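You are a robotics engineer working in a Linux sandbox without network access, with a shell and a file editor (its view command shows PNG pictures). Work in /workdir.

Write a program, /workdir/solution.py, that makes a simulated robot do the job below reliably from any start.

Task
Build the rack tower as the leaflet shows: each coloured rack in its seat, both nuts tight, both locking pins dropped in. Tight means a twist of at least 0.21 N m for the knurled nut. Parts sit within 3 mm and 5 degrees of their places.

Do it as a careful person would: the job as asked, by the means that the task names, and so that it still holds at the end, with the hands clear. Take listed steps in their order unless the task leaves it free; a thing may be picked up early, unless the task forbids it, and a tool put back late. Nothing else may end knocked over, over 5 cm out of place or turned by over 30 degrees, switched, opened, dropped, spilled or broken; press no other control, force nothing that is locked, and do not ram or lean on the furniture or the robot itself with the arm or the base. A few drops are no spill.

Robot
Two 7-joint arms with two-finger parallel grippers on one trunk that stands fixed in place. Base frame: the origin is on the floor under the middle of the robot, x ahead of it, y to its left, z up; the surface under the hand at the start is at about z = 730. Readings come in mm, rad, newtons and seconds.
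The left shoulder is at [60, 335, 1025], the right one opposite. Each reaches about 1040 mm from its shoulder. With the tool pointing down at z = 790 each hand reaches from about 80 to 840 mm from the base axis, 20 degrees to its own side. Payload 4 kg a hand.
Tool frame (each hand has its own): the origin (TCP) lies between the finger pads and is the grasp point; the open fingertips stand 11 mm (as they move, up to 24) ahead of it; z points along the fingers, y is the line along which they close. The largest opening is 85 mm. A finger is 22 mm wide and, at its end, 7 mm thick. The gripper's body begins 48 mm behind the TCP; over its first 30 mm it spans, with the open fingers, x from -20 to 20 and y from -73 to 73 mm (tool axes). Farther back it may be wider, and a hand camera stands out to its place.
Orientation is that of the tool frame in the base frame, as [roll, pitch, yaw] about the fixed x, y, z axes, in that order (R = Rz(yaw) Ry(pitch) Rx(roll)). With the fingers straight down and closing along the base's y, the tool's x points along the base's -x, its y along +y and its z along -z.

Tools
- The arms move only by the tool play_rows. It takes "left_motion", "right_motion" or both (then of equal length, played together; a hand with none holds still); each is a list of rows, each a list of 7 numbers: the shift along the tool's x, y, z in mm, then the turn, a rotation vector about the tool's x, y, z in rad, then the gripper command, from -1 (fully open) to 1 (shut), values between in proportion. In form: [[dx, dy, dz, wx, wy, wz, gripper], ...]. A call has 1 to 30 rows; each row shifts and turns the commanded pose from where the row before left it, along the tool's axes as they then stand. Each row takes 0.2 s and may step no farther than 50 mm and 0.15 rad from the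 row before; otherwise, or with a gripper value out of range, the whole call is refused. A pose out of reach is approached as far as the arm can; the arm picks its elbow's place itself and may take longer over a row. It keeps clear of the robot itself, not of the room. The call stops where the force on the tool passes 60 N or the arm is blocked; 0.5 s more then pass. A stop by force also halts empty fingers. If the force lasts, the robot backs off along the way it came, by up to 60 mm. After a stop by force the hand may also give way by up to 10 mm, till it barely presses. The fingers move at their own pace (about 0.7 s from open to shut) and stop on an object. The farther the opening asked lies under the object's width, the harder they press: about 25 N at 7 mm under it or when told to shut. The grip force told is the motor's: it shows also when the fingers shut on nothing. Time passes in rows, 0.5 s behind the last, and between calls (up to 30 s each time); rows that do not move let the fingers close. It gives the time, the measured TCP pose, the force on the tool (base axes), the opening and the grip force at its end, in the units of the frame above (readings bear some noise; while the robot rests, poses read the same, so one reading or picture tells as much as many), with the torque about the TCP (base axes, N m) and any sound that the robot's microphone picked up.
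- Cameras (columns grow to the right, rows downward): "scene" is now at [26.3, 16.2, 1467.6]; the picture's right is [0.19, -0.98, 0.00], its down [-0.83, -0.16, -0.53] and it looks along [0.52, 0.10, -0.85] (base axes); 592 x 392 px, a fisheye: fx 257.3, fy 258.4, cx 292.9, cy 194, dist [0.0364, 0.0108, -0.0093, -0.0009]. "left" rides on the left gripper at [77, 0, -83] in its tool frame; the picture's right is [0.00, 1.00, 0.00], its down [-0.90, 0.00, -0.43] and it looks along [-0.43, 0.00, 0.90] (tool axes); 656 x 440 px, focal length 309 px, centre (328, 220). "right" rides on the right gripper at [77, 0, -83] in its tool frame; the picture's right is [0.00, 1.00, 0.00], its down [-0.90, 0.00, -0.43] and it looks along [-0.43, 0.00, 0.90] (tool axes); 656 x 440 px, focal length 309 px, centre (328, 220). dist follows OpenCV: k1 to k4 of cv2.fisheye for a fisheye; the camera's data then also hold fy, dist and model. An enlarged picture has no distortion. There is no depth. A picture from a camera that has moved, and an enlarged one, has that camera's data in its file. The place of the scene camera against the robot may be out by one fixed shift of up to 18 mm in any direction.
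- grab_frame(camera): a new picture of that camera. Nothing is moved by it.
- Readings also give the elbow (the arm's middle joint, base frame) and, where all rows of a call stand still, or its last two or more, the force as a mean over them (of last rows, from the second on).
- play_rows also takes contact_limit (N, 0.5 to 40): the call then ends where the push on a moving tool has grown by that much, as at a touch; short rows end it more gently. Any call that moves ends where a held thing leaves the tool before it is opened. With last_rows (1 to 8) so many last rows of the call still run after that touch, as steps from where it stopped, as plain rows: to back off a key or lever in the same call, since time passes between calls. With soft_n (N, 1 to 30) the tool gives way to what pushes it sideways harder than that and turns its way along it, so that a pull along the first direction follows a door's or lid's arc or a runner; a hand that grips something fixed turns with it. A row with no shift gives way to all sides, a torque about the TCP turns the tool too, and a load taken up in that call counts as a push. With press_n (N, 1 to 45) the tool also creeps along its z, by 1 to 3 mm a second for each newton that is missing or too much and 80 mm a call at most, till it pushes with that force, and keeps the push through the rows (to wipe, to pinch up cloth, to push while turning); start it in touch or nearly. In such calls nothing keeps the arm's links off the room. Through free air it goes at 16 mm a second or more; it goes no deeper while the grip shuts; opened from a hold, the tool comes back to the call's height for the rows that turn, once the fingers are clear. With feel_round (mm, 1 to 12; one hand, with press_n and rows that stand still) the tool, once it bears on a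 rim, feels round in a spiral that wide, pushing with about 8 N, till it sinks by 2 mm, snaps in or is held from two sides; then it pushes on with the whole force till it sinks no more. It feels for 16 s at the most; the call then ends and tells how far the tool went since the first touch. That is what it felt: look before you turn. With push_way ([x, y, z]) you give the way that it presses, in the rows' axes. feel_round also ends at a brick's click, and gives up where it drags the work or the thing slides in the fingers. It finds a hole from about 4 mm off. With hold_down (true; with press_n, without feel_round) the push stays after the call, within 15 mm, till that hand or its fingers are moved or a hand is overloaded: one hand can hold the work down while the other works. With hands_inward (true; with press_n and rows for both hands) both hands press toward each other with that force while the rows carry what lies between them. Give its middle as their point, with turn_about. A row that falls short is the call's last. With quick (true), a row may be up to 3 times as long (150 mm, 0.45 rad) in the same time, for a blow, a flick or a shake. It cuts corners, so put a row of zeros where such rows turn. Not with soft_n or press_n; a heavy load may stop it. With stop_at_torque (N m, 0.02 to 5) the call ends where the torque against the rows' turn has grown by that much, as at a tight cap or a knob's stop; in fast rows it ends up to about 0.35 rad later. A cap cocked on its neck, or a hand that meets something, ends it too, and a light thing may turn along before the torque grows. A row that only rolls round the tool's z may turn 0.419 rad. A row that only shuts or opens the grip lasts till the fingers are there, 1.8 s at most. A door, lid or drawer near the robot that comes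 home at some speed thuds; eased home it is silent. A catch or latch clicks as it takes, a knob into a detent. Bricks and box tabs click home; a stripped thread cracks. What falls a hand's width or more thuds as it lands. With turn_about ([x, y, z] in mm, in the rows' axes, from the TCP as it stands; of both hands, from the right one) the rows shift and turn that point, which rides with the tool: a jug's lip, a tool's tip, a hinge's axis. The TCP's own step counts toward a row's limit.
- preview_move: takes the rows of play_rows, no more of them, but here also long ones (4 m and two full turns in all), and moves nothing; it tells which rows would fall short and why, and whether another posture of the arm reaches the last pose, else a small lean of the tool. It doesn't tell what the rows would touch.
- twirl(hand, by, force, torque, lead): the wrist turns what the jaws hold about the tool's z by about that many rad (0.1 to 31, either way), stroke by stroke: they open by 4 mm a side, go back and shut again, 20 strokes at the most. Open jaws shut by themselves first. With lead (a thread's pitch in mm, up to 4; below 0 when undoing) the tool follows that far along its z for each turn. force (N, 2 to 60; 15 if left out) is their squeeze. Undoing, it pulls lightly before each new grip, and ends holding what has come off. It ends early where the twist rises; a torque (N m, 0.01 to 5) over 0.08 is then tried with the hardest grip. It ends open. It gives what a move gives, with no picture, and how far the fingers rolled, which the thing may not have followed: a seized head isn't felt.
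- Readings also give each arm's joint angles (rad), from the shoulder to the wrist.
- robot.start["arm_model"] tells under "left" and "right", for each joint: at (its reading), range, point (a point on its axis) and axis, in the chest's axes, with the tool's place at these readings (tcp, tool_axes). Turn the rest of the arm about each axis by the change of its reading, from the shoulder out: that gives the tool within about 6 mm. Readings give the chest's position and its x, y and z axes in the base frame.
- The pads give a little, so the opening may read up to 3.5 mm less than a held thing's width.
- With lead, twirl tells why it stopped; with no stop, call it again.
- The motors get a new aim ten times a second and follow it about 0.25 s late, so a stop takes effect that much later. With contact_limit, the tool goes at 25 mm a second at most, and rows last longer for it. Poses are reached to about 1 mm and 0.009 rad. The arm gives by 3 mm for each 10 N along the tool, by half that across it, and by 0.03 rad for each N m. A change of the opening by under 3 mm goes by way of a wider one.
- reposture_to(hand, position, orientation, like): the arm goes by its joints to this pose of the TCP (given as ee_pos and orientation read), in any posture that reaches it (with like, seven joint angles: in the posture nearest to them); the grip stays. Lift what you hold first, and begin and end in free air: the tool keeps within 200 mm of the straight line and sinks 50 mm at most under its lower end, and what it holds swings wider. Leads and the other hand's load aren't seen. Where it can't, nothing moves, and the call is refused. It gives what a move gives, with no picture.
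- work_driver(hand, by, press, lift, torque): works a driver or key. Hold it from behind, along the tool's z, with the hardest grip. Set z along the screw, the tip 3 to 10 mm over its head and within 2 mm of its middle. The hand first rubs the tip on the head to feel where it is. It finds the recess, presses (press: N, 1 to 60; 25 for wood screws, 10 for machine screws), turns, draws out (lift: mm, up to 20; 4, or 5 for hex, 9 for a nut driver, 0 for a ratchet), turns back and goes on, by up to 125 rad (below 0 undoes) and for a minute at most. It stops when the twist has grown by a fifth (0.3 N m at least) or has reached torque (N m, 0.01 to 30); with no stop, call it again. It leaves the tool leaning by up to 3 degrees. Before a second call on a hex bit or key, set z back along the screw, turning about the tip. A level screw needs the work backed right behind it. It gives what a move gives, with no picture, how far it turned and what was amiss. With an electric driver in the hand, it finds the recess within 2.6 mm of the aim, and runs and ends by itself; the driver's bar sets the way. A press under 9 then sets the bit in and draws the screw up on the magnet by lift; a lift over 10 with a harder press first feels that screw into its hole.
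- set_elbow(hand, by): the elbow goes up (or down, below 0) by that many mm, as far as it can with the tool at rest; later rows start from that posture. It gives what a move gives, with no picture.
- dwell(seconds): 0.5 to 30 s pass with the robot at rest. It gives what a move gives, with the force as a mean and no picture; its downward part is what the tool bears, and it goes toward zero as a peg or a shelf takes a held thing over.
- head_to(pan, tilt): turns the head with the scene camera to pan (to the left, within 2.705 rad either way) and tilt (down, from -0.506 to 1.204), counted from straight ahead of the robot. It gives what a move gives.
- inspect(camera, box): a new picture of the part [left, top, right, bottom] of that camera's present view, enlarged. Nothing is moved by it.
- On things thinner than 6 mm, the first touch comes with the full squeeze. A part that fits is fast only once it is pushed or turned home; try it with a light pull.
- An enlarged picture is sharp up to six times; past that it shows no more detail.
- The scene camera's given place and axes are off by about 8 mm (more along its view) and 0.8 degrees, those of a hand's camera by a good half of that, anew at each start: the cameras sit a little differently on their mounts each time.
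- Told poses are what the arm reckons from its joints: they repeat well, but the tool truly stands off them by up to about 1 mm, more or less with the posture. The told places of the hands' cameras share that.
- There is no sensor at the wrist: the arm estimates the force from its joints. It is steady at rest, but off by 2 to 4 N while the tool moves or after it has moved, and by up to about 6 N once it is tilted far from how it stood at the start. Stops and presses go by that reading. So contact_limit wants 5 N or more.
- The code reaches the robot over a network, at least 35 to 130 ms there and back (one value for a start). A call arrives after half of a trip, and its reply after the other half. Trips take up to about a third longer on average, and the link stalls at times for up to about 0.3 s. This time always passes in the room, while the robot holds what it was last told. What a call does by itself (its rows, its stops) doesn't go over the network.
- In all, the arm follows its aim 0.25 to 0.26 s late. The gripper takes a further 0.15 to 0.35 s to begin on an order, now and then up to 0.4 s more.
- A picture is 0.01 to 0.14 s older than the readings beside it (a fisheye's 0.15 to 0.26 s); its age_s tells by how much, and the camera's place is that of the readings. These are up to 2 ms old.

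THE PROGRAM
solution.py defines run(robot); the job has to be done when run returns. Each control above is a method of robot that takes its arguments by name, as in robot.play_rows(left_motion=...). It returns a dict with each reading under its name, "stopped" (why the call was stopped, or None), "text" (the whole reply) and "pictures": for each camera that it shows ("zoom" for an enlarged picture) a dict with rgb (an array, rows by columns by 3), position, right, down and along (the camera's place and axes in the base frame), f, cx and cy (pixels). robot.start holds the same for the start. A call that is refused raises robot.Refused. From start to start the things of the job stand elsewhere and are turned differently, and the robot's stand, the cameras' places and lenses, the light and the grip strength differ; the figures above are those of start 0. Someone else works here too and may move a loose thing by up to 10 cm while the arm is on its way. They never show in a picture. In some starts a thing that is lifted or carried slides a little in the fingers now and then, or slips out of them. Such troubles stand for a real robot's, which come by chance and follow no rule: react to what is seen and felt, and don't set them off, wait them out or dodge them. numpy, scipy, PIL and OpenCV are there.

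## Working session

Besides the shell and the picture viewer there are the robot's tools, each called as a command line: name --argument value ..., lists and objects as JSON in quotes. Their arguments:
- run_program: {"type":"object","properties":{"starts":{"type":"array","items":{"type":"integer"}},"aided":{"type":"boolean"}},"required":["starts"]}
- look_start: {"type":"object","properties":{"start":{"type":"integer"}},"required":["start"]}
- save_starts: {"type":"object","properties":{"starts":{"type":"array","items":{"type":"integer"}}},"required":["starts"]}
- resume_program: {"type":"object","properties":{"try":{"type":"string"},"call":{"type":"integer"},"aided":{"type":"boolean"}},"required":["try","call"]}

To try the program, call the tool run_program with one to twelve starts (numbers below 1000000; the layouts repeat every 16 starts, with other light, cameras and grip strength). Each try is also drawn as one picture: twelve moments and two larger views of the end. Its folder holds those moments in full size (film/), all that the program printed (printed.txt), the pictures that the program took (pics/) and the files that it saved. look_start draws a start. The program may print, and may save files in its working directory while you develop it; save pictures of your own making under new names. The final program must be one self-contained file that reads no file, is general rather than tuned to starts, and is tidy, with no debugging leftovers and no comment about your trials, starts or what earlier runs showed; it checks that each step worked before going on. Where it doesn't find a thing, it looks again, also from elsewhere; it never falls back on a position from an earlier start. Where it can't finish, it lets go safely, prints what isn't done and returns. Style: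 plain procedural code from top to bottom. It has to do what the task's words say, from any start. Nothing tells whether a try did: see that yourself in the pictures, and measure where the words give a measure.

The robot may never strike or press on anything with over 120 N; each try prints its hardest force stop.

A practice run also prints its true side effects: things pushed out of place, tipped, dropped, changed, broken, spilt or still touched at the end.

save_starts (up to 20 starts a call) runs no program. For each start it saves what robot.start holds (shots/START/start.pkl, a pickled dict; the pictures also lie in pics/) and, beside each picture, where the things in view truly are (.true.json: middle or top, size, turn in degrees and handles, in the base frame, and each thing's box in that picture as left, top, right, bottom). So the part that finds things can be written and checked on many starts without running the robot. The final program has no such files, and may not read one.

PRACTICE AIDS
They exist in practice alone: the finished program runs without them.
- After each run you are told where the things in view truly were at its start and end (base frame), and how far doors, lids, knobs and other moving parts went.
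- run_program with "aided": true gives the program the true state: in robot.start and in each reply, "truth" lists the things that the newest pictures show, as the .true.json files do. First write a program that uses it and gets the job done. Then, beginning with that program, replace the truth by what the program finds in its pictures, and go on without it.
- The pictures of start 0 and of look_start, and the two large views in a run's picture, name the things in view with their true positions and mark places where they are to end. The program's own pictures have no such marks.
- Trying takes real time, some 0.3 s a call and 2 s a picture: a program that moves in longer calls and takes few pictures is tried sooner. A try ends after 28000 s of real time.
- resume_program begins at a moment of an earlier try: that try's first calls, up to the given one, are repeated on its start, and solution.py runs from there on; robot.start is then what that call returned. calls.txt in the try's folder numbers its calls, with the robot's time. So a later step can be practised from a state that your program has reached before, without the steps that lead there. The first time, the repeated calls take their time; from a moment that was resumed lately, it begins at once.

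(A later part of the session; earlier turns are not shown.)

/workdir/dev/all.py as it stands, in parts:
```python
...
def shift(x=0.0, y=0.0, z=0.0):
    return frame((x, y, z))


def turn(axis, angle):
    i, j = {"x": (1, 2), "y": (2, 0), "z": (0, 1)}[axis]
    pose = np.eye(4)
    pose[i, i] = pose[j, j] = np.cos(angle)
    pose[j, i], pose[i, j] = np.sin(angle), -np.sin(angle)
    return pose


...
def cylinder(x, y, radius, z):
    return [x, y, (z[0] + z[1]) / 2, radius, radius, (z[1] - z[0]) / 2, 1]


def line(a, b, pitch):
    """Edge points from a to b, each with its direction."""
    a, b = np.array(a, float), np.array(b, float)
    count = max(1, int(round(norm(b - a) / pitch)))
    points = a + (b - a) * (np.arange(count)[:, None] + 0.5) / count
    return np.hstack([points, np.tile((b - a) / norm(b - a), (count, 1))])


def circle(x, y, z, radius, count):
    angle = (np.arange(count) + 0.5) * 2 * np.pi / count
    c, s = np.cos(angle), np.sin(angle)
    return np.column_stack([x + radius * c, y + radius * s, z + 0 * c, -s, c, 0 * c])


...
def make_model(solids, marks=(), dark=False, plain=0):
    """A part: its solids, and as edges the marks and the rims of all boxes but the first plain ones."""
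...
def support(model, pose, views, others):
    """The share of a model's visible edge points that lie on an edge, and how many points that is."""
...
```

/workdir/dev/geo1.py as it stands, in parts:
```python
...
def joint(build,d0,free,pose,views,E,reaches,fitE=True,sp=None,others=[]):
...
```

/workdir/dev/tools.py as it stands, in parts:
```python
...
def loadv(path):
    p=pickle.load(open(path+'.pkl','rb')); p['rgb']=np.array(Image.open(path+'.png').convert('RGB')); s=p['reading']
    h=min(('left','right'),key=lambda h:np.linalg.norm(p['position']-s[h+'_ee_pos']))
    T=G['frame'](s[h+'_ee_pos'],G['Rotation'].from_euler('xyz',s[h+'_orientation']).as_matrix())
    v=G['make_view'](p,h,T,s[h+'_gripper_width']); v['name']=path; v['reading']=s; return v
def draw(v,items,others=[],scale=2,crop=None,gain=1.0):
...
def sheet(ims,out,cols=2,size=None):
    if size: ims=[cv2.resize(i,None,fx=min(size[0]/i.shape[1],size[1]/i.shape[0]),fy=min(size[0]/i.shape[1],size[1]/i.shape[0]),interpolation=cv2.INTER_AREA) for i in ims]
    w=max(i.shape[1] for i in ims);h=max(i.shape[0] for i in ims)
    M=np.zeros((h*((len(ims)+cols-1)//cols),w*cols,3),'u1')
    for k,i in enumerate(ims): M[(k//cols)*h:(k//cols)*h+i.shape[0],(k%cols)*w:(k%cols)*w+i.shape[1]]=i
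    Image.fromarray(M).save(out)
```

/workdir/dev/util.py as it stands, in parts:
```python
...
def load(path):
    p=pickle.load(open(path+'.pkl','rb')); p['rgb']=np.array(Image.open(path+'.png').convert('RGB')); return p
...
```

View /workdir/view/a.png

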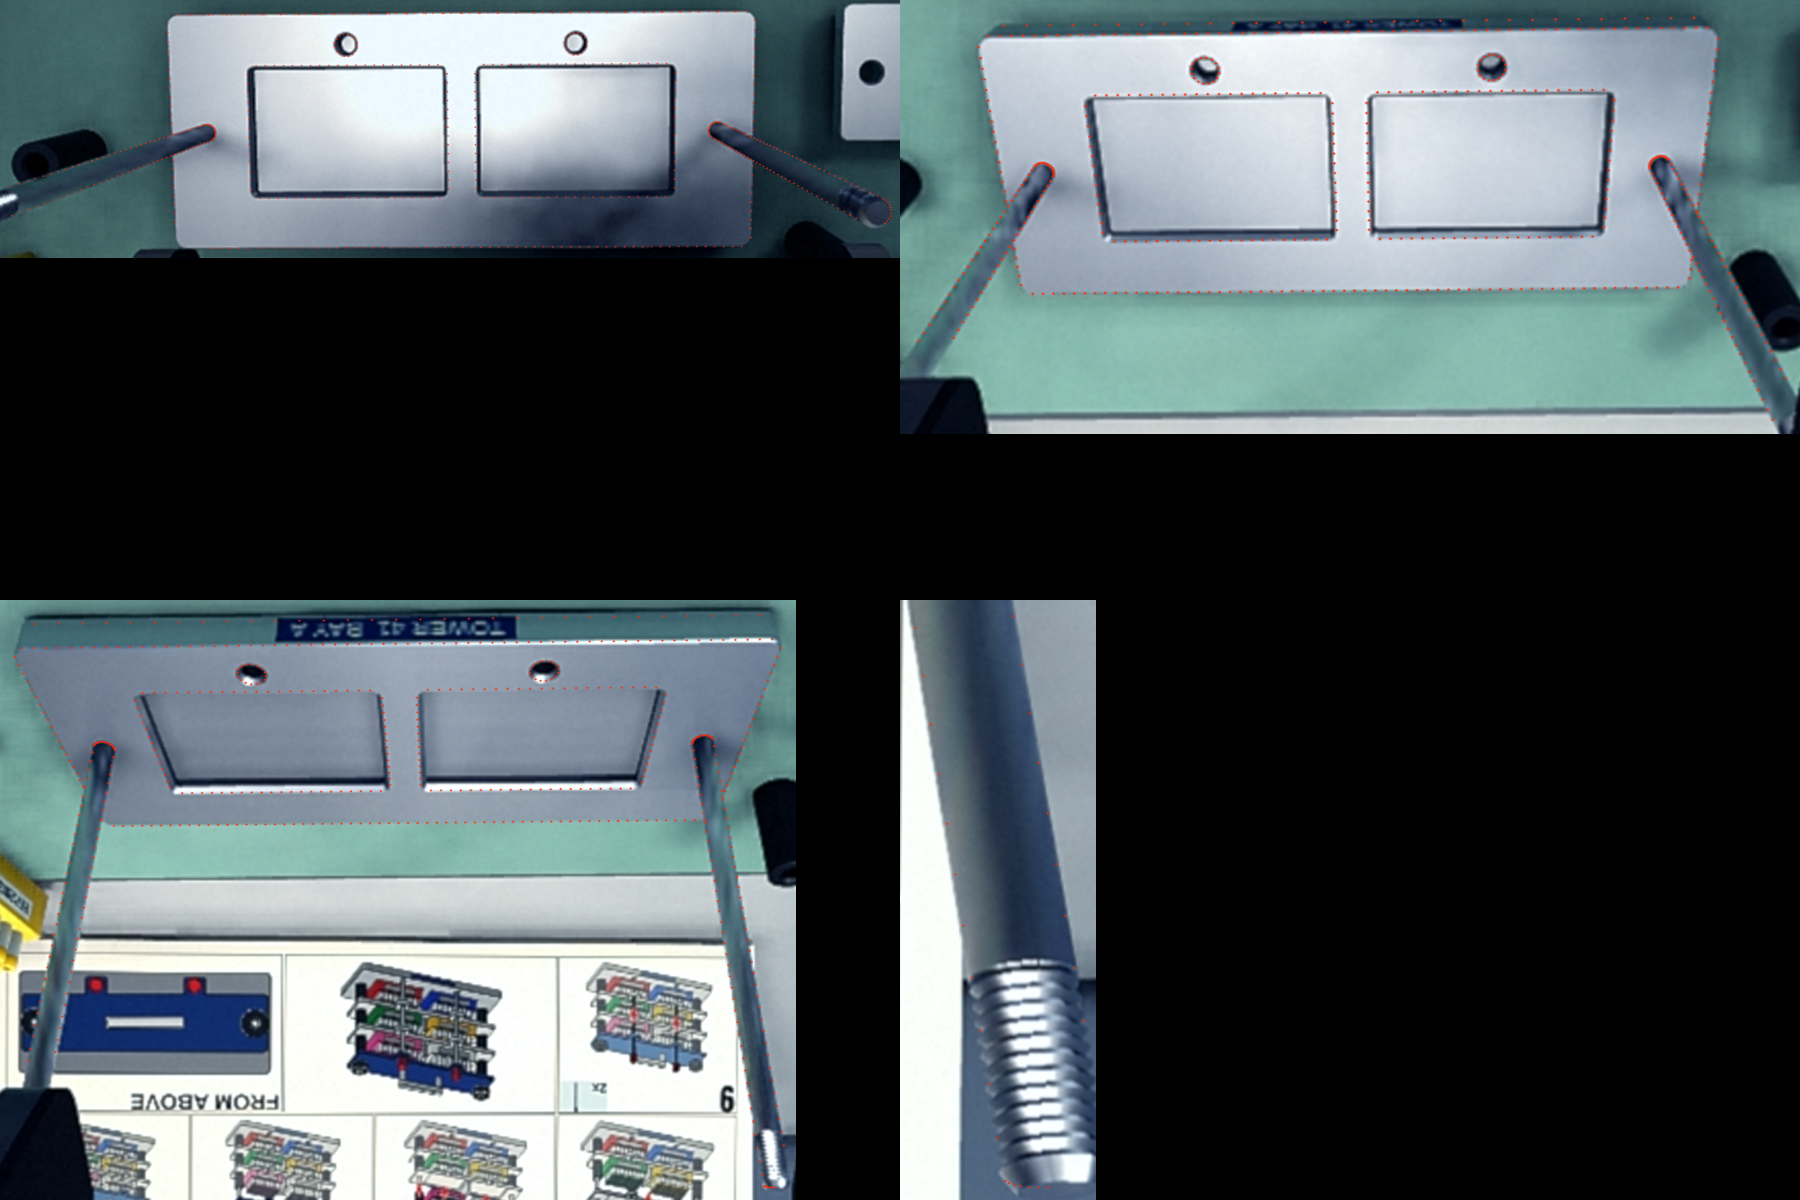

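```bash
cd /workdir; cat > dev/geo3.py <<'EOF'
import sys; sys.path.insert(0,'dev')
exec(open('dev/geo1.py').read().split("if __name__")[0])
E=pickle.load(open('dev/E_006_start0.pkl','rb'))
A=lambda *n:[loadv('runs/004_start0/'+k) for k in n]
B=lambda *n:[loadv('runs/006_start0/'+k) for k in n]
ims=[]
def go(build,d,free,P,views,sp,show=2,re=[4,3,2,2,1.5,1.2,1,1]):
    d,P,_=joint(build,d,free[:1],P,views,E,[5,4,3],fitE=False,sp=sp) if sp[0]>1 else (d,P,0)
    d,P,_=joint(build,d,free,P,views,E,re,fitE=False,sp=sp)
    for v in views[:show]: ims.append(draw(v,[(build(d),P)],crop=20,scale=2,gain=0.7))
def shelf(d):
    return make_model([box((-d['x'],d['x']),(-d['y'],d['y']),(0.5,d['z']-.5))]+[box((-d['tx'],-d['x']),(s*50-d['ty'],s*50+d['ty']),(d['tz0'],d['tz'])) for s in(-1,1)]+[box((-d['fx'],d['fx']),(-d['fy'],d['fy']),(d['z'],d['fz']))],
      [circle(0,s*d['h'],d['z'],d['hr'],20) for s in(-1,1)]+[circle(-d['px'],s*50,d['tz']+.5,d['pr'],20) for s in(-1,1)]+[line((-26,s*y,d['z']),(26,s*y,d['z']),4) for s in(-1,1) for y in (d['p0'],d['p1'])])
d=dict(x=29.5,y=124.5,z=8,tx=47,ty=10.5,tz0=.5,tz=7.5,fx=22,fy=2.7,fz=34.5,h=112,hr=5.6,px=38,pr=5,p0=6,p1=94)
go(shelf,d,list(d)[::-1],shift(439.7,370,746),A('shelf_f','shelf_s','shelf_top','shelf_d')+B('s_left0','s_left2','s_left4'),[1,.5,.05,1e-4,1e-4,.002])
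def top(d):
    return make_model([box((-d['x'],d['x']),(-d['y'],d['y']),(0.5,d['z']-.5))]+[box((-d['tx'],-d['x']),(s*50-d['ty'],s*50+d['ty']),(d['tz0'],d['tz'])) for s in(-1,1)]+[box((-d['fx'],d['fx']),(-d['fy'],d['fy']),(d['f0'],d['fz']))]+[cylinder(0,s*d['cy'],d['cr'],(d['z'],d['f0'])) for s in(-1,1)],
      [circle(0,s*d['h'],d['z'],d['hr'],20) for s in(-1,1)]+[circle(-d['px'],s*50,d['tz']+.5,d['pr'],20) for s in(-1,1)])
d=dict(x=29.5,y=124.5,z=8,tx=47,ty=10.5,tz0=.5,tz=7.5,fx=5.5,fy=39,f0=28,fz=39.5,h=112,hr=5.6,px=38,pr=5,cy=32,cr=4.5)
P=shift(676,442,746)@turn('z',rad(198))@turn('x',rad(-3))@shift(8.5,0,0)
vs=A('top_f','top_s','top_top')+B('s_left2','s_left4')
for v in vs: v['camera']=v['told']@E[v['hand']]
P=max([fit(top(d),P@turn('x',a),vs,[],[10,10,10,.1,.1,.1],[10,8,6,4,3,2]) for a in (0,.1)],key=lambda P:support(top(d),P,vs,[])[0])
go(top,d,[k for k in d if k!='z'],P,vs,[1,1,1,.02,.02,.02])
def nut(d): return make_model([cylinder(0,0,d['r'],(d['z0'],d['z1'])),cylinder(0,0,d['r2'],(0,d['z0']))],dark=True)
d=dict(r=15,z0=5,z1=20,r2=10)
vs=A('nut','nut_f','nut_top')+B('s_left1','s_left2','c_left0','c_left2','s_right1')
for v in vs: v['camera']=v['told']@E[v['hand']]
P=fit(nut(d),shift(398,175,738),vs,[],[10,10,.01,1e-3,1e-3,1e-3],[10,8,6,4,3,2])
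go(nut,d,list(d),P,vs,[1,1,.05,1e-4,1e-4,1e-4])
def sp(d): return make_model([cylinder(0,0,d['r'],(d['z0'],d['z1']))],dark=True)
d=dict(r=10,z0=0,z1=42)
go(sp,d,list(d),shift(450,50,738),A('spacer_d','spacer_f','base_top','base_d')+B('s_left1','c_left0'),[.9,.9,.05,1e-4,1e-4,1e-4],show=0)
def pin(d): return make_model([cylinder(0,0,d['r'],(d['z0'],d['z1'])),cylinder(0,0,d['r2'],(36,d['z0']))])
d=dict(r=8,z0=160,z1=178,r2=2.9)
go(pin,d,list(d),shift(594,-326,742),A('pin_f','pin_top')+B('s_right2','s_right3','s_right4'),[2,2,.05,.02,.02,1e-4],show=1)
def holder(d): return make_model([box((-d['x'],d['x']),(-d['y'],d['y']),(0,d['z']))])
d=dict(x=50,y=12,z=40)
go(holder,d,list(d),shift(624,-325,738),A('pin_f','pin_top')+B('s_right2','s_right3','s_right4'),[3,3,.05,1e-4,1e-4,1e-4],show=1)
def rack(d):
    c=[(9*i-18,9*j-31.5) for i in range(5) for j in range(8)]
    return make_model([box((-21,21),(-34.5,34.5),(d['z'],43)),box((-d['x'],d['x']),(-d['y'],d['y']),(0.5,d['z']))],[circle(x*d['p']/9,y*d['p']/9,d['t'],r,8) for x,y in c for r in (d['r1'],d['r2'])],plain=1)
d=dict(x=26,y=40.5,z=24,t=44,r1=2,r2=4,p=9)
go(rack,d,list(d),shift(468,-242,738)@turn('z',rad(149)),A('rack_f','rack_top','rack_s'),[.9,.9,.05,1e-4,1e-4,.01],re=[2,1.5,1,1,.7,.7])
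sheet(ims,'view/a.png',3,(620,420))
EOF
time python3 dev/geo3.py
```

```text
{'p1': 93.54, 'p0': 6.34, 'pr': 5.05, 'px': 38.45, 'hr': 4.73, 'h': 111.37, 'fz': 34.7, 'fy': 2.43, 'fx': 21.49, 'tz': 9.07, 'tz0': 0.37, 'ty': 10.77, 'tx': 47.31, 'z': 8.96, 'y': 124.75, 'x': 29.66}
pose [440.017 370.429 745.968] [ 0.001 -0.002  0.208] support [0.84 0.79 0.87 0.89 0.66 0.78 0.  ]
{'x': 29.64, 'y': 124.85, 'tx': 47.7, 'ty': 10.86, 'tz0': 1.01, 'tz': 7.03, 'fx': 4.08, 'fy': 38.09, 'f0': 27.58, 'fz': 40.36, 'h': 111.68, 'hr': 4.76, 'px': 38.06, 'pr': 3.94, 'cy': 32.86, 'cr': 4.72}
pose [668.171 440.647 745.061] [   0.825    4.84  -161.451] support [0.8  0.79 0.86 0.82 0.76]
{'r': 14.63, 'z0': 5.56, 'z1': 17.65, 'r2': 12.46}
pose [399.834 172.229 737.994] [ 0.003 -0.002  0.   ] support [0.79 0.62 0.67 0.81 0.82 0.84 0.79 0.75]
{'r': 9.8, 'z0': 0.39, 'z1': 42.0}
pose [450.258  50.503 738.   ] [0. 0. 0.] support [0.86 0.73 0.86 0.74 0.76 0.86]
{'r': 7.12}
pose [ 595.029 -322.629  742.004] [ 0.92  -0.818 -0.   ] support [0.66 0.66 0.73 0.   0.63]
{'r': 7.25, 'z0': 160.52, 'z1': 177.29, 'r2': 2.56}
pose [ 594.839 -322.728  742.005] [ 0.833 -0.739  0.   ] support [0.72 0.73 0.74 0.   0.66]
{'x': 50.39}
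pose [ 625.595 -325.161  738.021] [-0.  0.  0.] support [0.41 0.45 0.53 0.41 0.56]
{'x': 49.88, 'y': 13.9, 'z': 43.14}
pose [ 625.017 -323.175  738.028] [-0.     0.001  0.001] support [0.85 0.77 0.82 0.67 0.85]
{'x': 26.73, 'y': 39.52, 'z': 24.11, 't': 43.92, 'r1': 2.74, 'r2': 2.74, 'p': 8.94}
pose [ 468.144 -242.204  738.007] [  0.001  -0.001 149.515] support [0.97 0.75 0.98]
real	0m4.767s
user	0m7.651s
sys	0m0.196s
```

View /workdir/view/a.png

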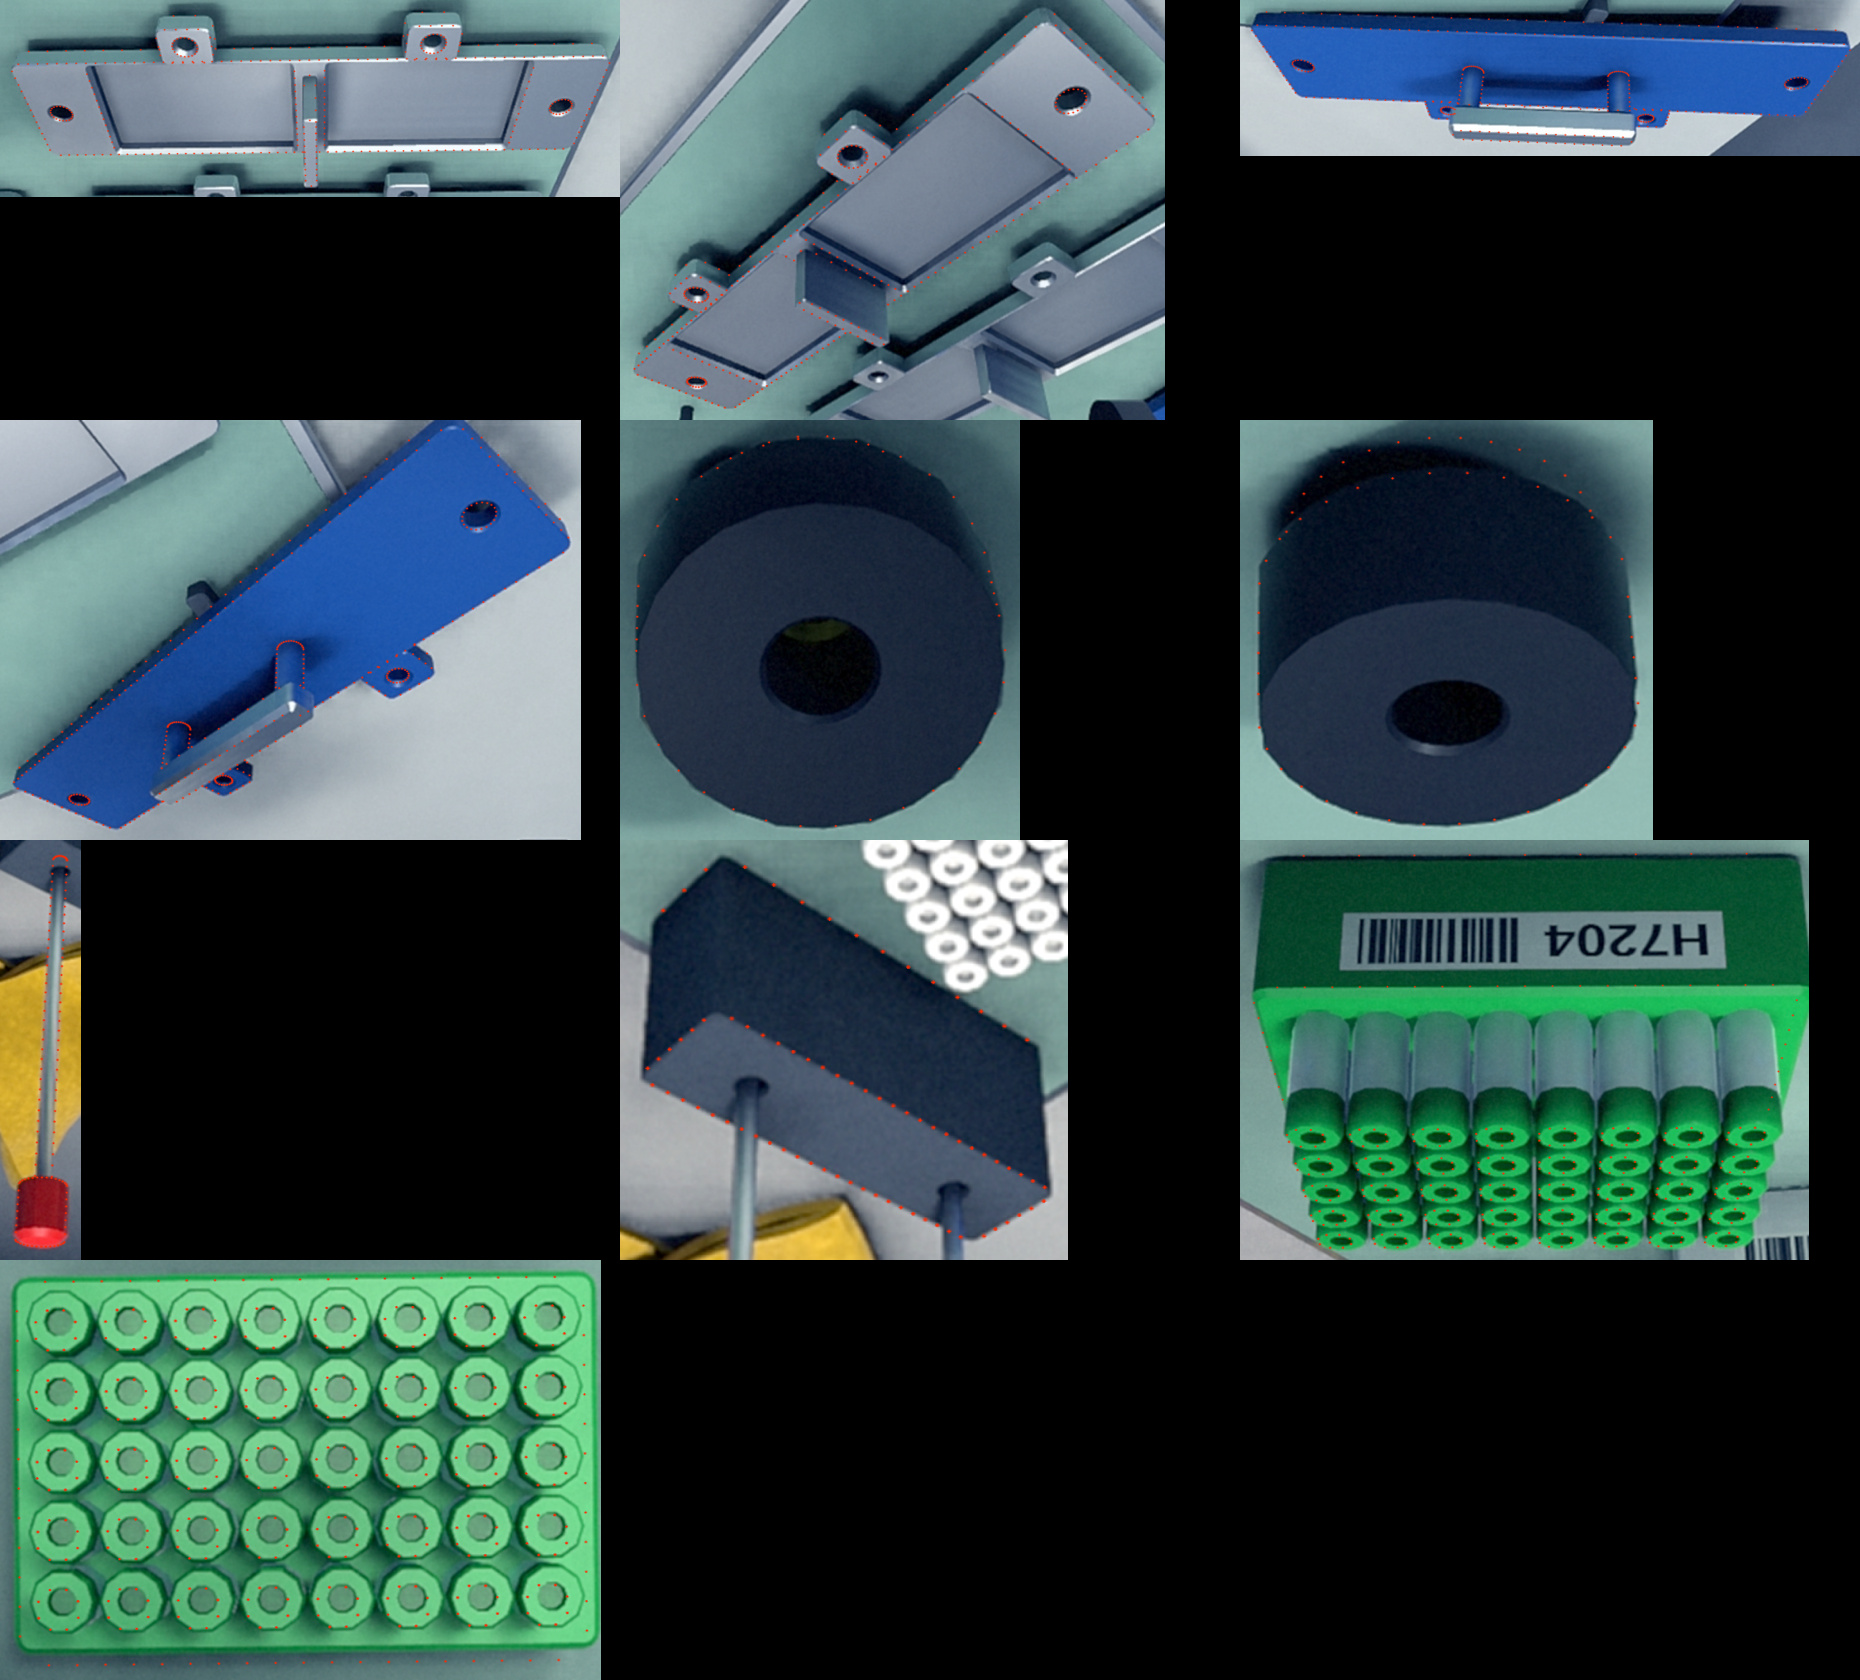

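```bash
cd /workdir && ls && ls src dev runs && cat src/a_head.py src/b_shapes.py
```

```text
dev
pics
runs
shots
solution.py
src
start0
view
dev:
E_006_start0.pkl
E_006_start9.pkl
all.py
geo1.py
geo2.py
geo3.py
lib0.py
lib1.py
mont.py
tools.py
util.py

runs:
002_start0
003_start1
003_start12
003_start14
003_start2
003_start21
003_start3
003_start4
003_start9
004_start0
005_start1
006_start0
006_start9

src:
a_head.py
b_shapes.py
c_vision.py
"""Build the rack tower of the leaflet with two arms and their hand cameras.

Lengths are in mm, angles in rad, and poses are 4 x 4 matrices in the base frame.
A part's own frame lies under its middle, with the axes it has in the finished
tower: x away from the robot, y along the plates, z up.
"""
import cv2
import numpy as np
from scipy import ndimage
from scipy.spatial.transform import Rotation

inv = np.linalg.inv
norm = np.linalg.norm
rad = np.radians


# ------------------------------------------------------------------ poses

def frame(place=(0, 0, 0), axes=np.eye(3)):
    pose = np.eye(4)
    pose[:3, :3], pose[:3, 3] = axes, place
    return pose


def shift(x=0.0, y=0.0, z=0.0):
    return frame((x, y, z))


def turn(axis, angle):
    i, j = {"x": (1, 2), "y": (2, 0), "z": (0, 1)}[axis]
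    pose = np.eye(4)
    pose[i, i] = pose[j, j] = np.cos(angle)
    pose[j, i], pose[i, j] = np.sin(angle), -np.sin(angle)
    return pose


def small(step):
    """The pose of a shift and a rotation vector."""
    return frame(step[:3], cv2.Rodrigues(np.asarray(step[3:], float))[0])


def rotation_vector(axes):
    return Rotation.from_matrix(axes[:3, :3]).as_rotvec()


def place_of(pose, points):
    return np.asarray(points) @ pose[:3, :3].T + pose[:3, 3]


def apart(a, b):
    """Distance and angle between two poses."""
    return norm(a[:3, 3] - b[:3, 3]), norm(rotation_vector(a[:3, :3].T @ b[:3, :3]))


def lean_of(pose):
    return np.arccos(np.clip(pose[2, 2], -1, 1))


def yaw_of(pose):
    return np.arctan2(pose[1, 0] - pose[0, 1], pose[0, 0] + pose[1, 1])


# ------------------------------------------------------------------ shapes

def box(x, y, z):
    """A solid from its ranges: middle, half sizes, and 0 for a box or 1 for an upright cylinder."""
    low, high = np.sort(np.array([x, y, z], float)).T
    return [*(low + high) / 2, *(high - low) / 2, 0]


def cylinder(x, y, radius, z):
    return [x, y, (z[0] + z[1]) / 2, radius, radius, (z[1] - z[0]) / 2, 1]


def line(a, b, pitch):
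    """Edge points from a to b, each with its direction."""
    a, b = np.array(a, float), np.array(b, float)
    count = max(1, int(round(norm(b - a) / pitch)))
    points = a + (b - a) * (np.arange(count)[:, None] + 0.5) / count
    return np.hstack([points, np.tile((b - a) / norm(b - a), (count, 1))])


def circle(x, y, z, radius, count):
    angle = (np.arange(count) + 0.5) * 2 * np.pi / count
    c, s = np.cos(angle), np.sin(angle)
    return np.column_stack([x + radius * c, y + radius * s, z + 0 * c, -s, c, 0 * c])


def rectangle(x, y, z, pitch=4):
    """The edge points of a level rectangle, without its rounded corners."""
    return np.vstack([line((x[0] + 2, v, z), (x[1] - 2, v, z), pitch) for v in y]
                     + [line((u, y[0] + 2, z), (u, y[1] - 2, z), pitch) for u in x])


def make_model(solids, marks=(), dark=False, plain=0):
    """A part: its solids, and as edges the marks and the rims of all boxes but the first plain ones."""
    solids = np.array(solids, float)
    edges = [np.zeros((0, 6))] + list(marks)
    for row in solids[plain:]:
        if not row[6]:
            x, y, z = np.column_stack([row[:3] - row[3:6], row[:3] + row[3:6]])
            edges += [rectangle(x, y, z[1]), rectangle(x, y, z[0], 8)]
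    low, high = (solids[:, :3] - solids[:, 3:6]).min(0), (solids[:, :3] + solids[:, 3:6]).max(0)
    return {"solids": solids, "edges": np.vstack(edges), "dark": dark, "middle": (low + high) / 2}


def finger_tip(opening):
    """How far the fingertips stand ahead of the TCP."""
    return 24.4 - 13.4 * (opening / 85) ** 2.3


def gripper_solids(opening, margin=0.0):
    """The gripper in the tool frame; the first FINGER_SOLIDS are those that its own camera sees."""
    tip, gap = finger_tip(opening), opening / 2
    solids = [box((-16, 16), (-22, 22), (-90, -48))]
    for s in (-1, 1):
        solids += [box((-11, 11), (s * gap, s * (gap + 7)), (tip - 38, tip)),
                   box((-7.5, 7.5), (s * (gap + 7), s * (gap + 13)), (tip - 38, tip - 6)),
                   box((-14, 14), (s * (gap + 1), s * (gap + 19)), (tip - 52, tip - 34)),
                   box((-10, 10), (s * (gap + 19), s * (gap + 32)), (tip - 58, tip - 40)),
                   box((-20, 20), (s * (0.6 * gap + 2), s * (gap + 14)), (tip - 68, tip - 44)),
                   box((-20, 20), (s * (0.2 * gap + 3), s * (0.6 * gap + 18)), (-88, tip - 62)),
                   box((-9, 9), (s * (gap + 14), s * (53 + 0.48 * gap)), (tip - 75, tip - 52)),
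                   box((-12, 12), (s * 30, s * (65 + 0.2 * gap)), (-100, tip - 72))]
    solids += [box((66, 103), (-21, 21), (-122, -85)), box((35, 70), (-12, 12), (-134, -104)),
               box((35, 86), (-46, 46), (-171, -143)), box((-58, -27), (-21, 21), (-125, -84)),
               cylinder(0, 0, 40, (-350, -100))]
    solids = np.array(solids)
    solids[:, 3:6] += margin
    return solids


FINGER_SOLIDS = 17
```

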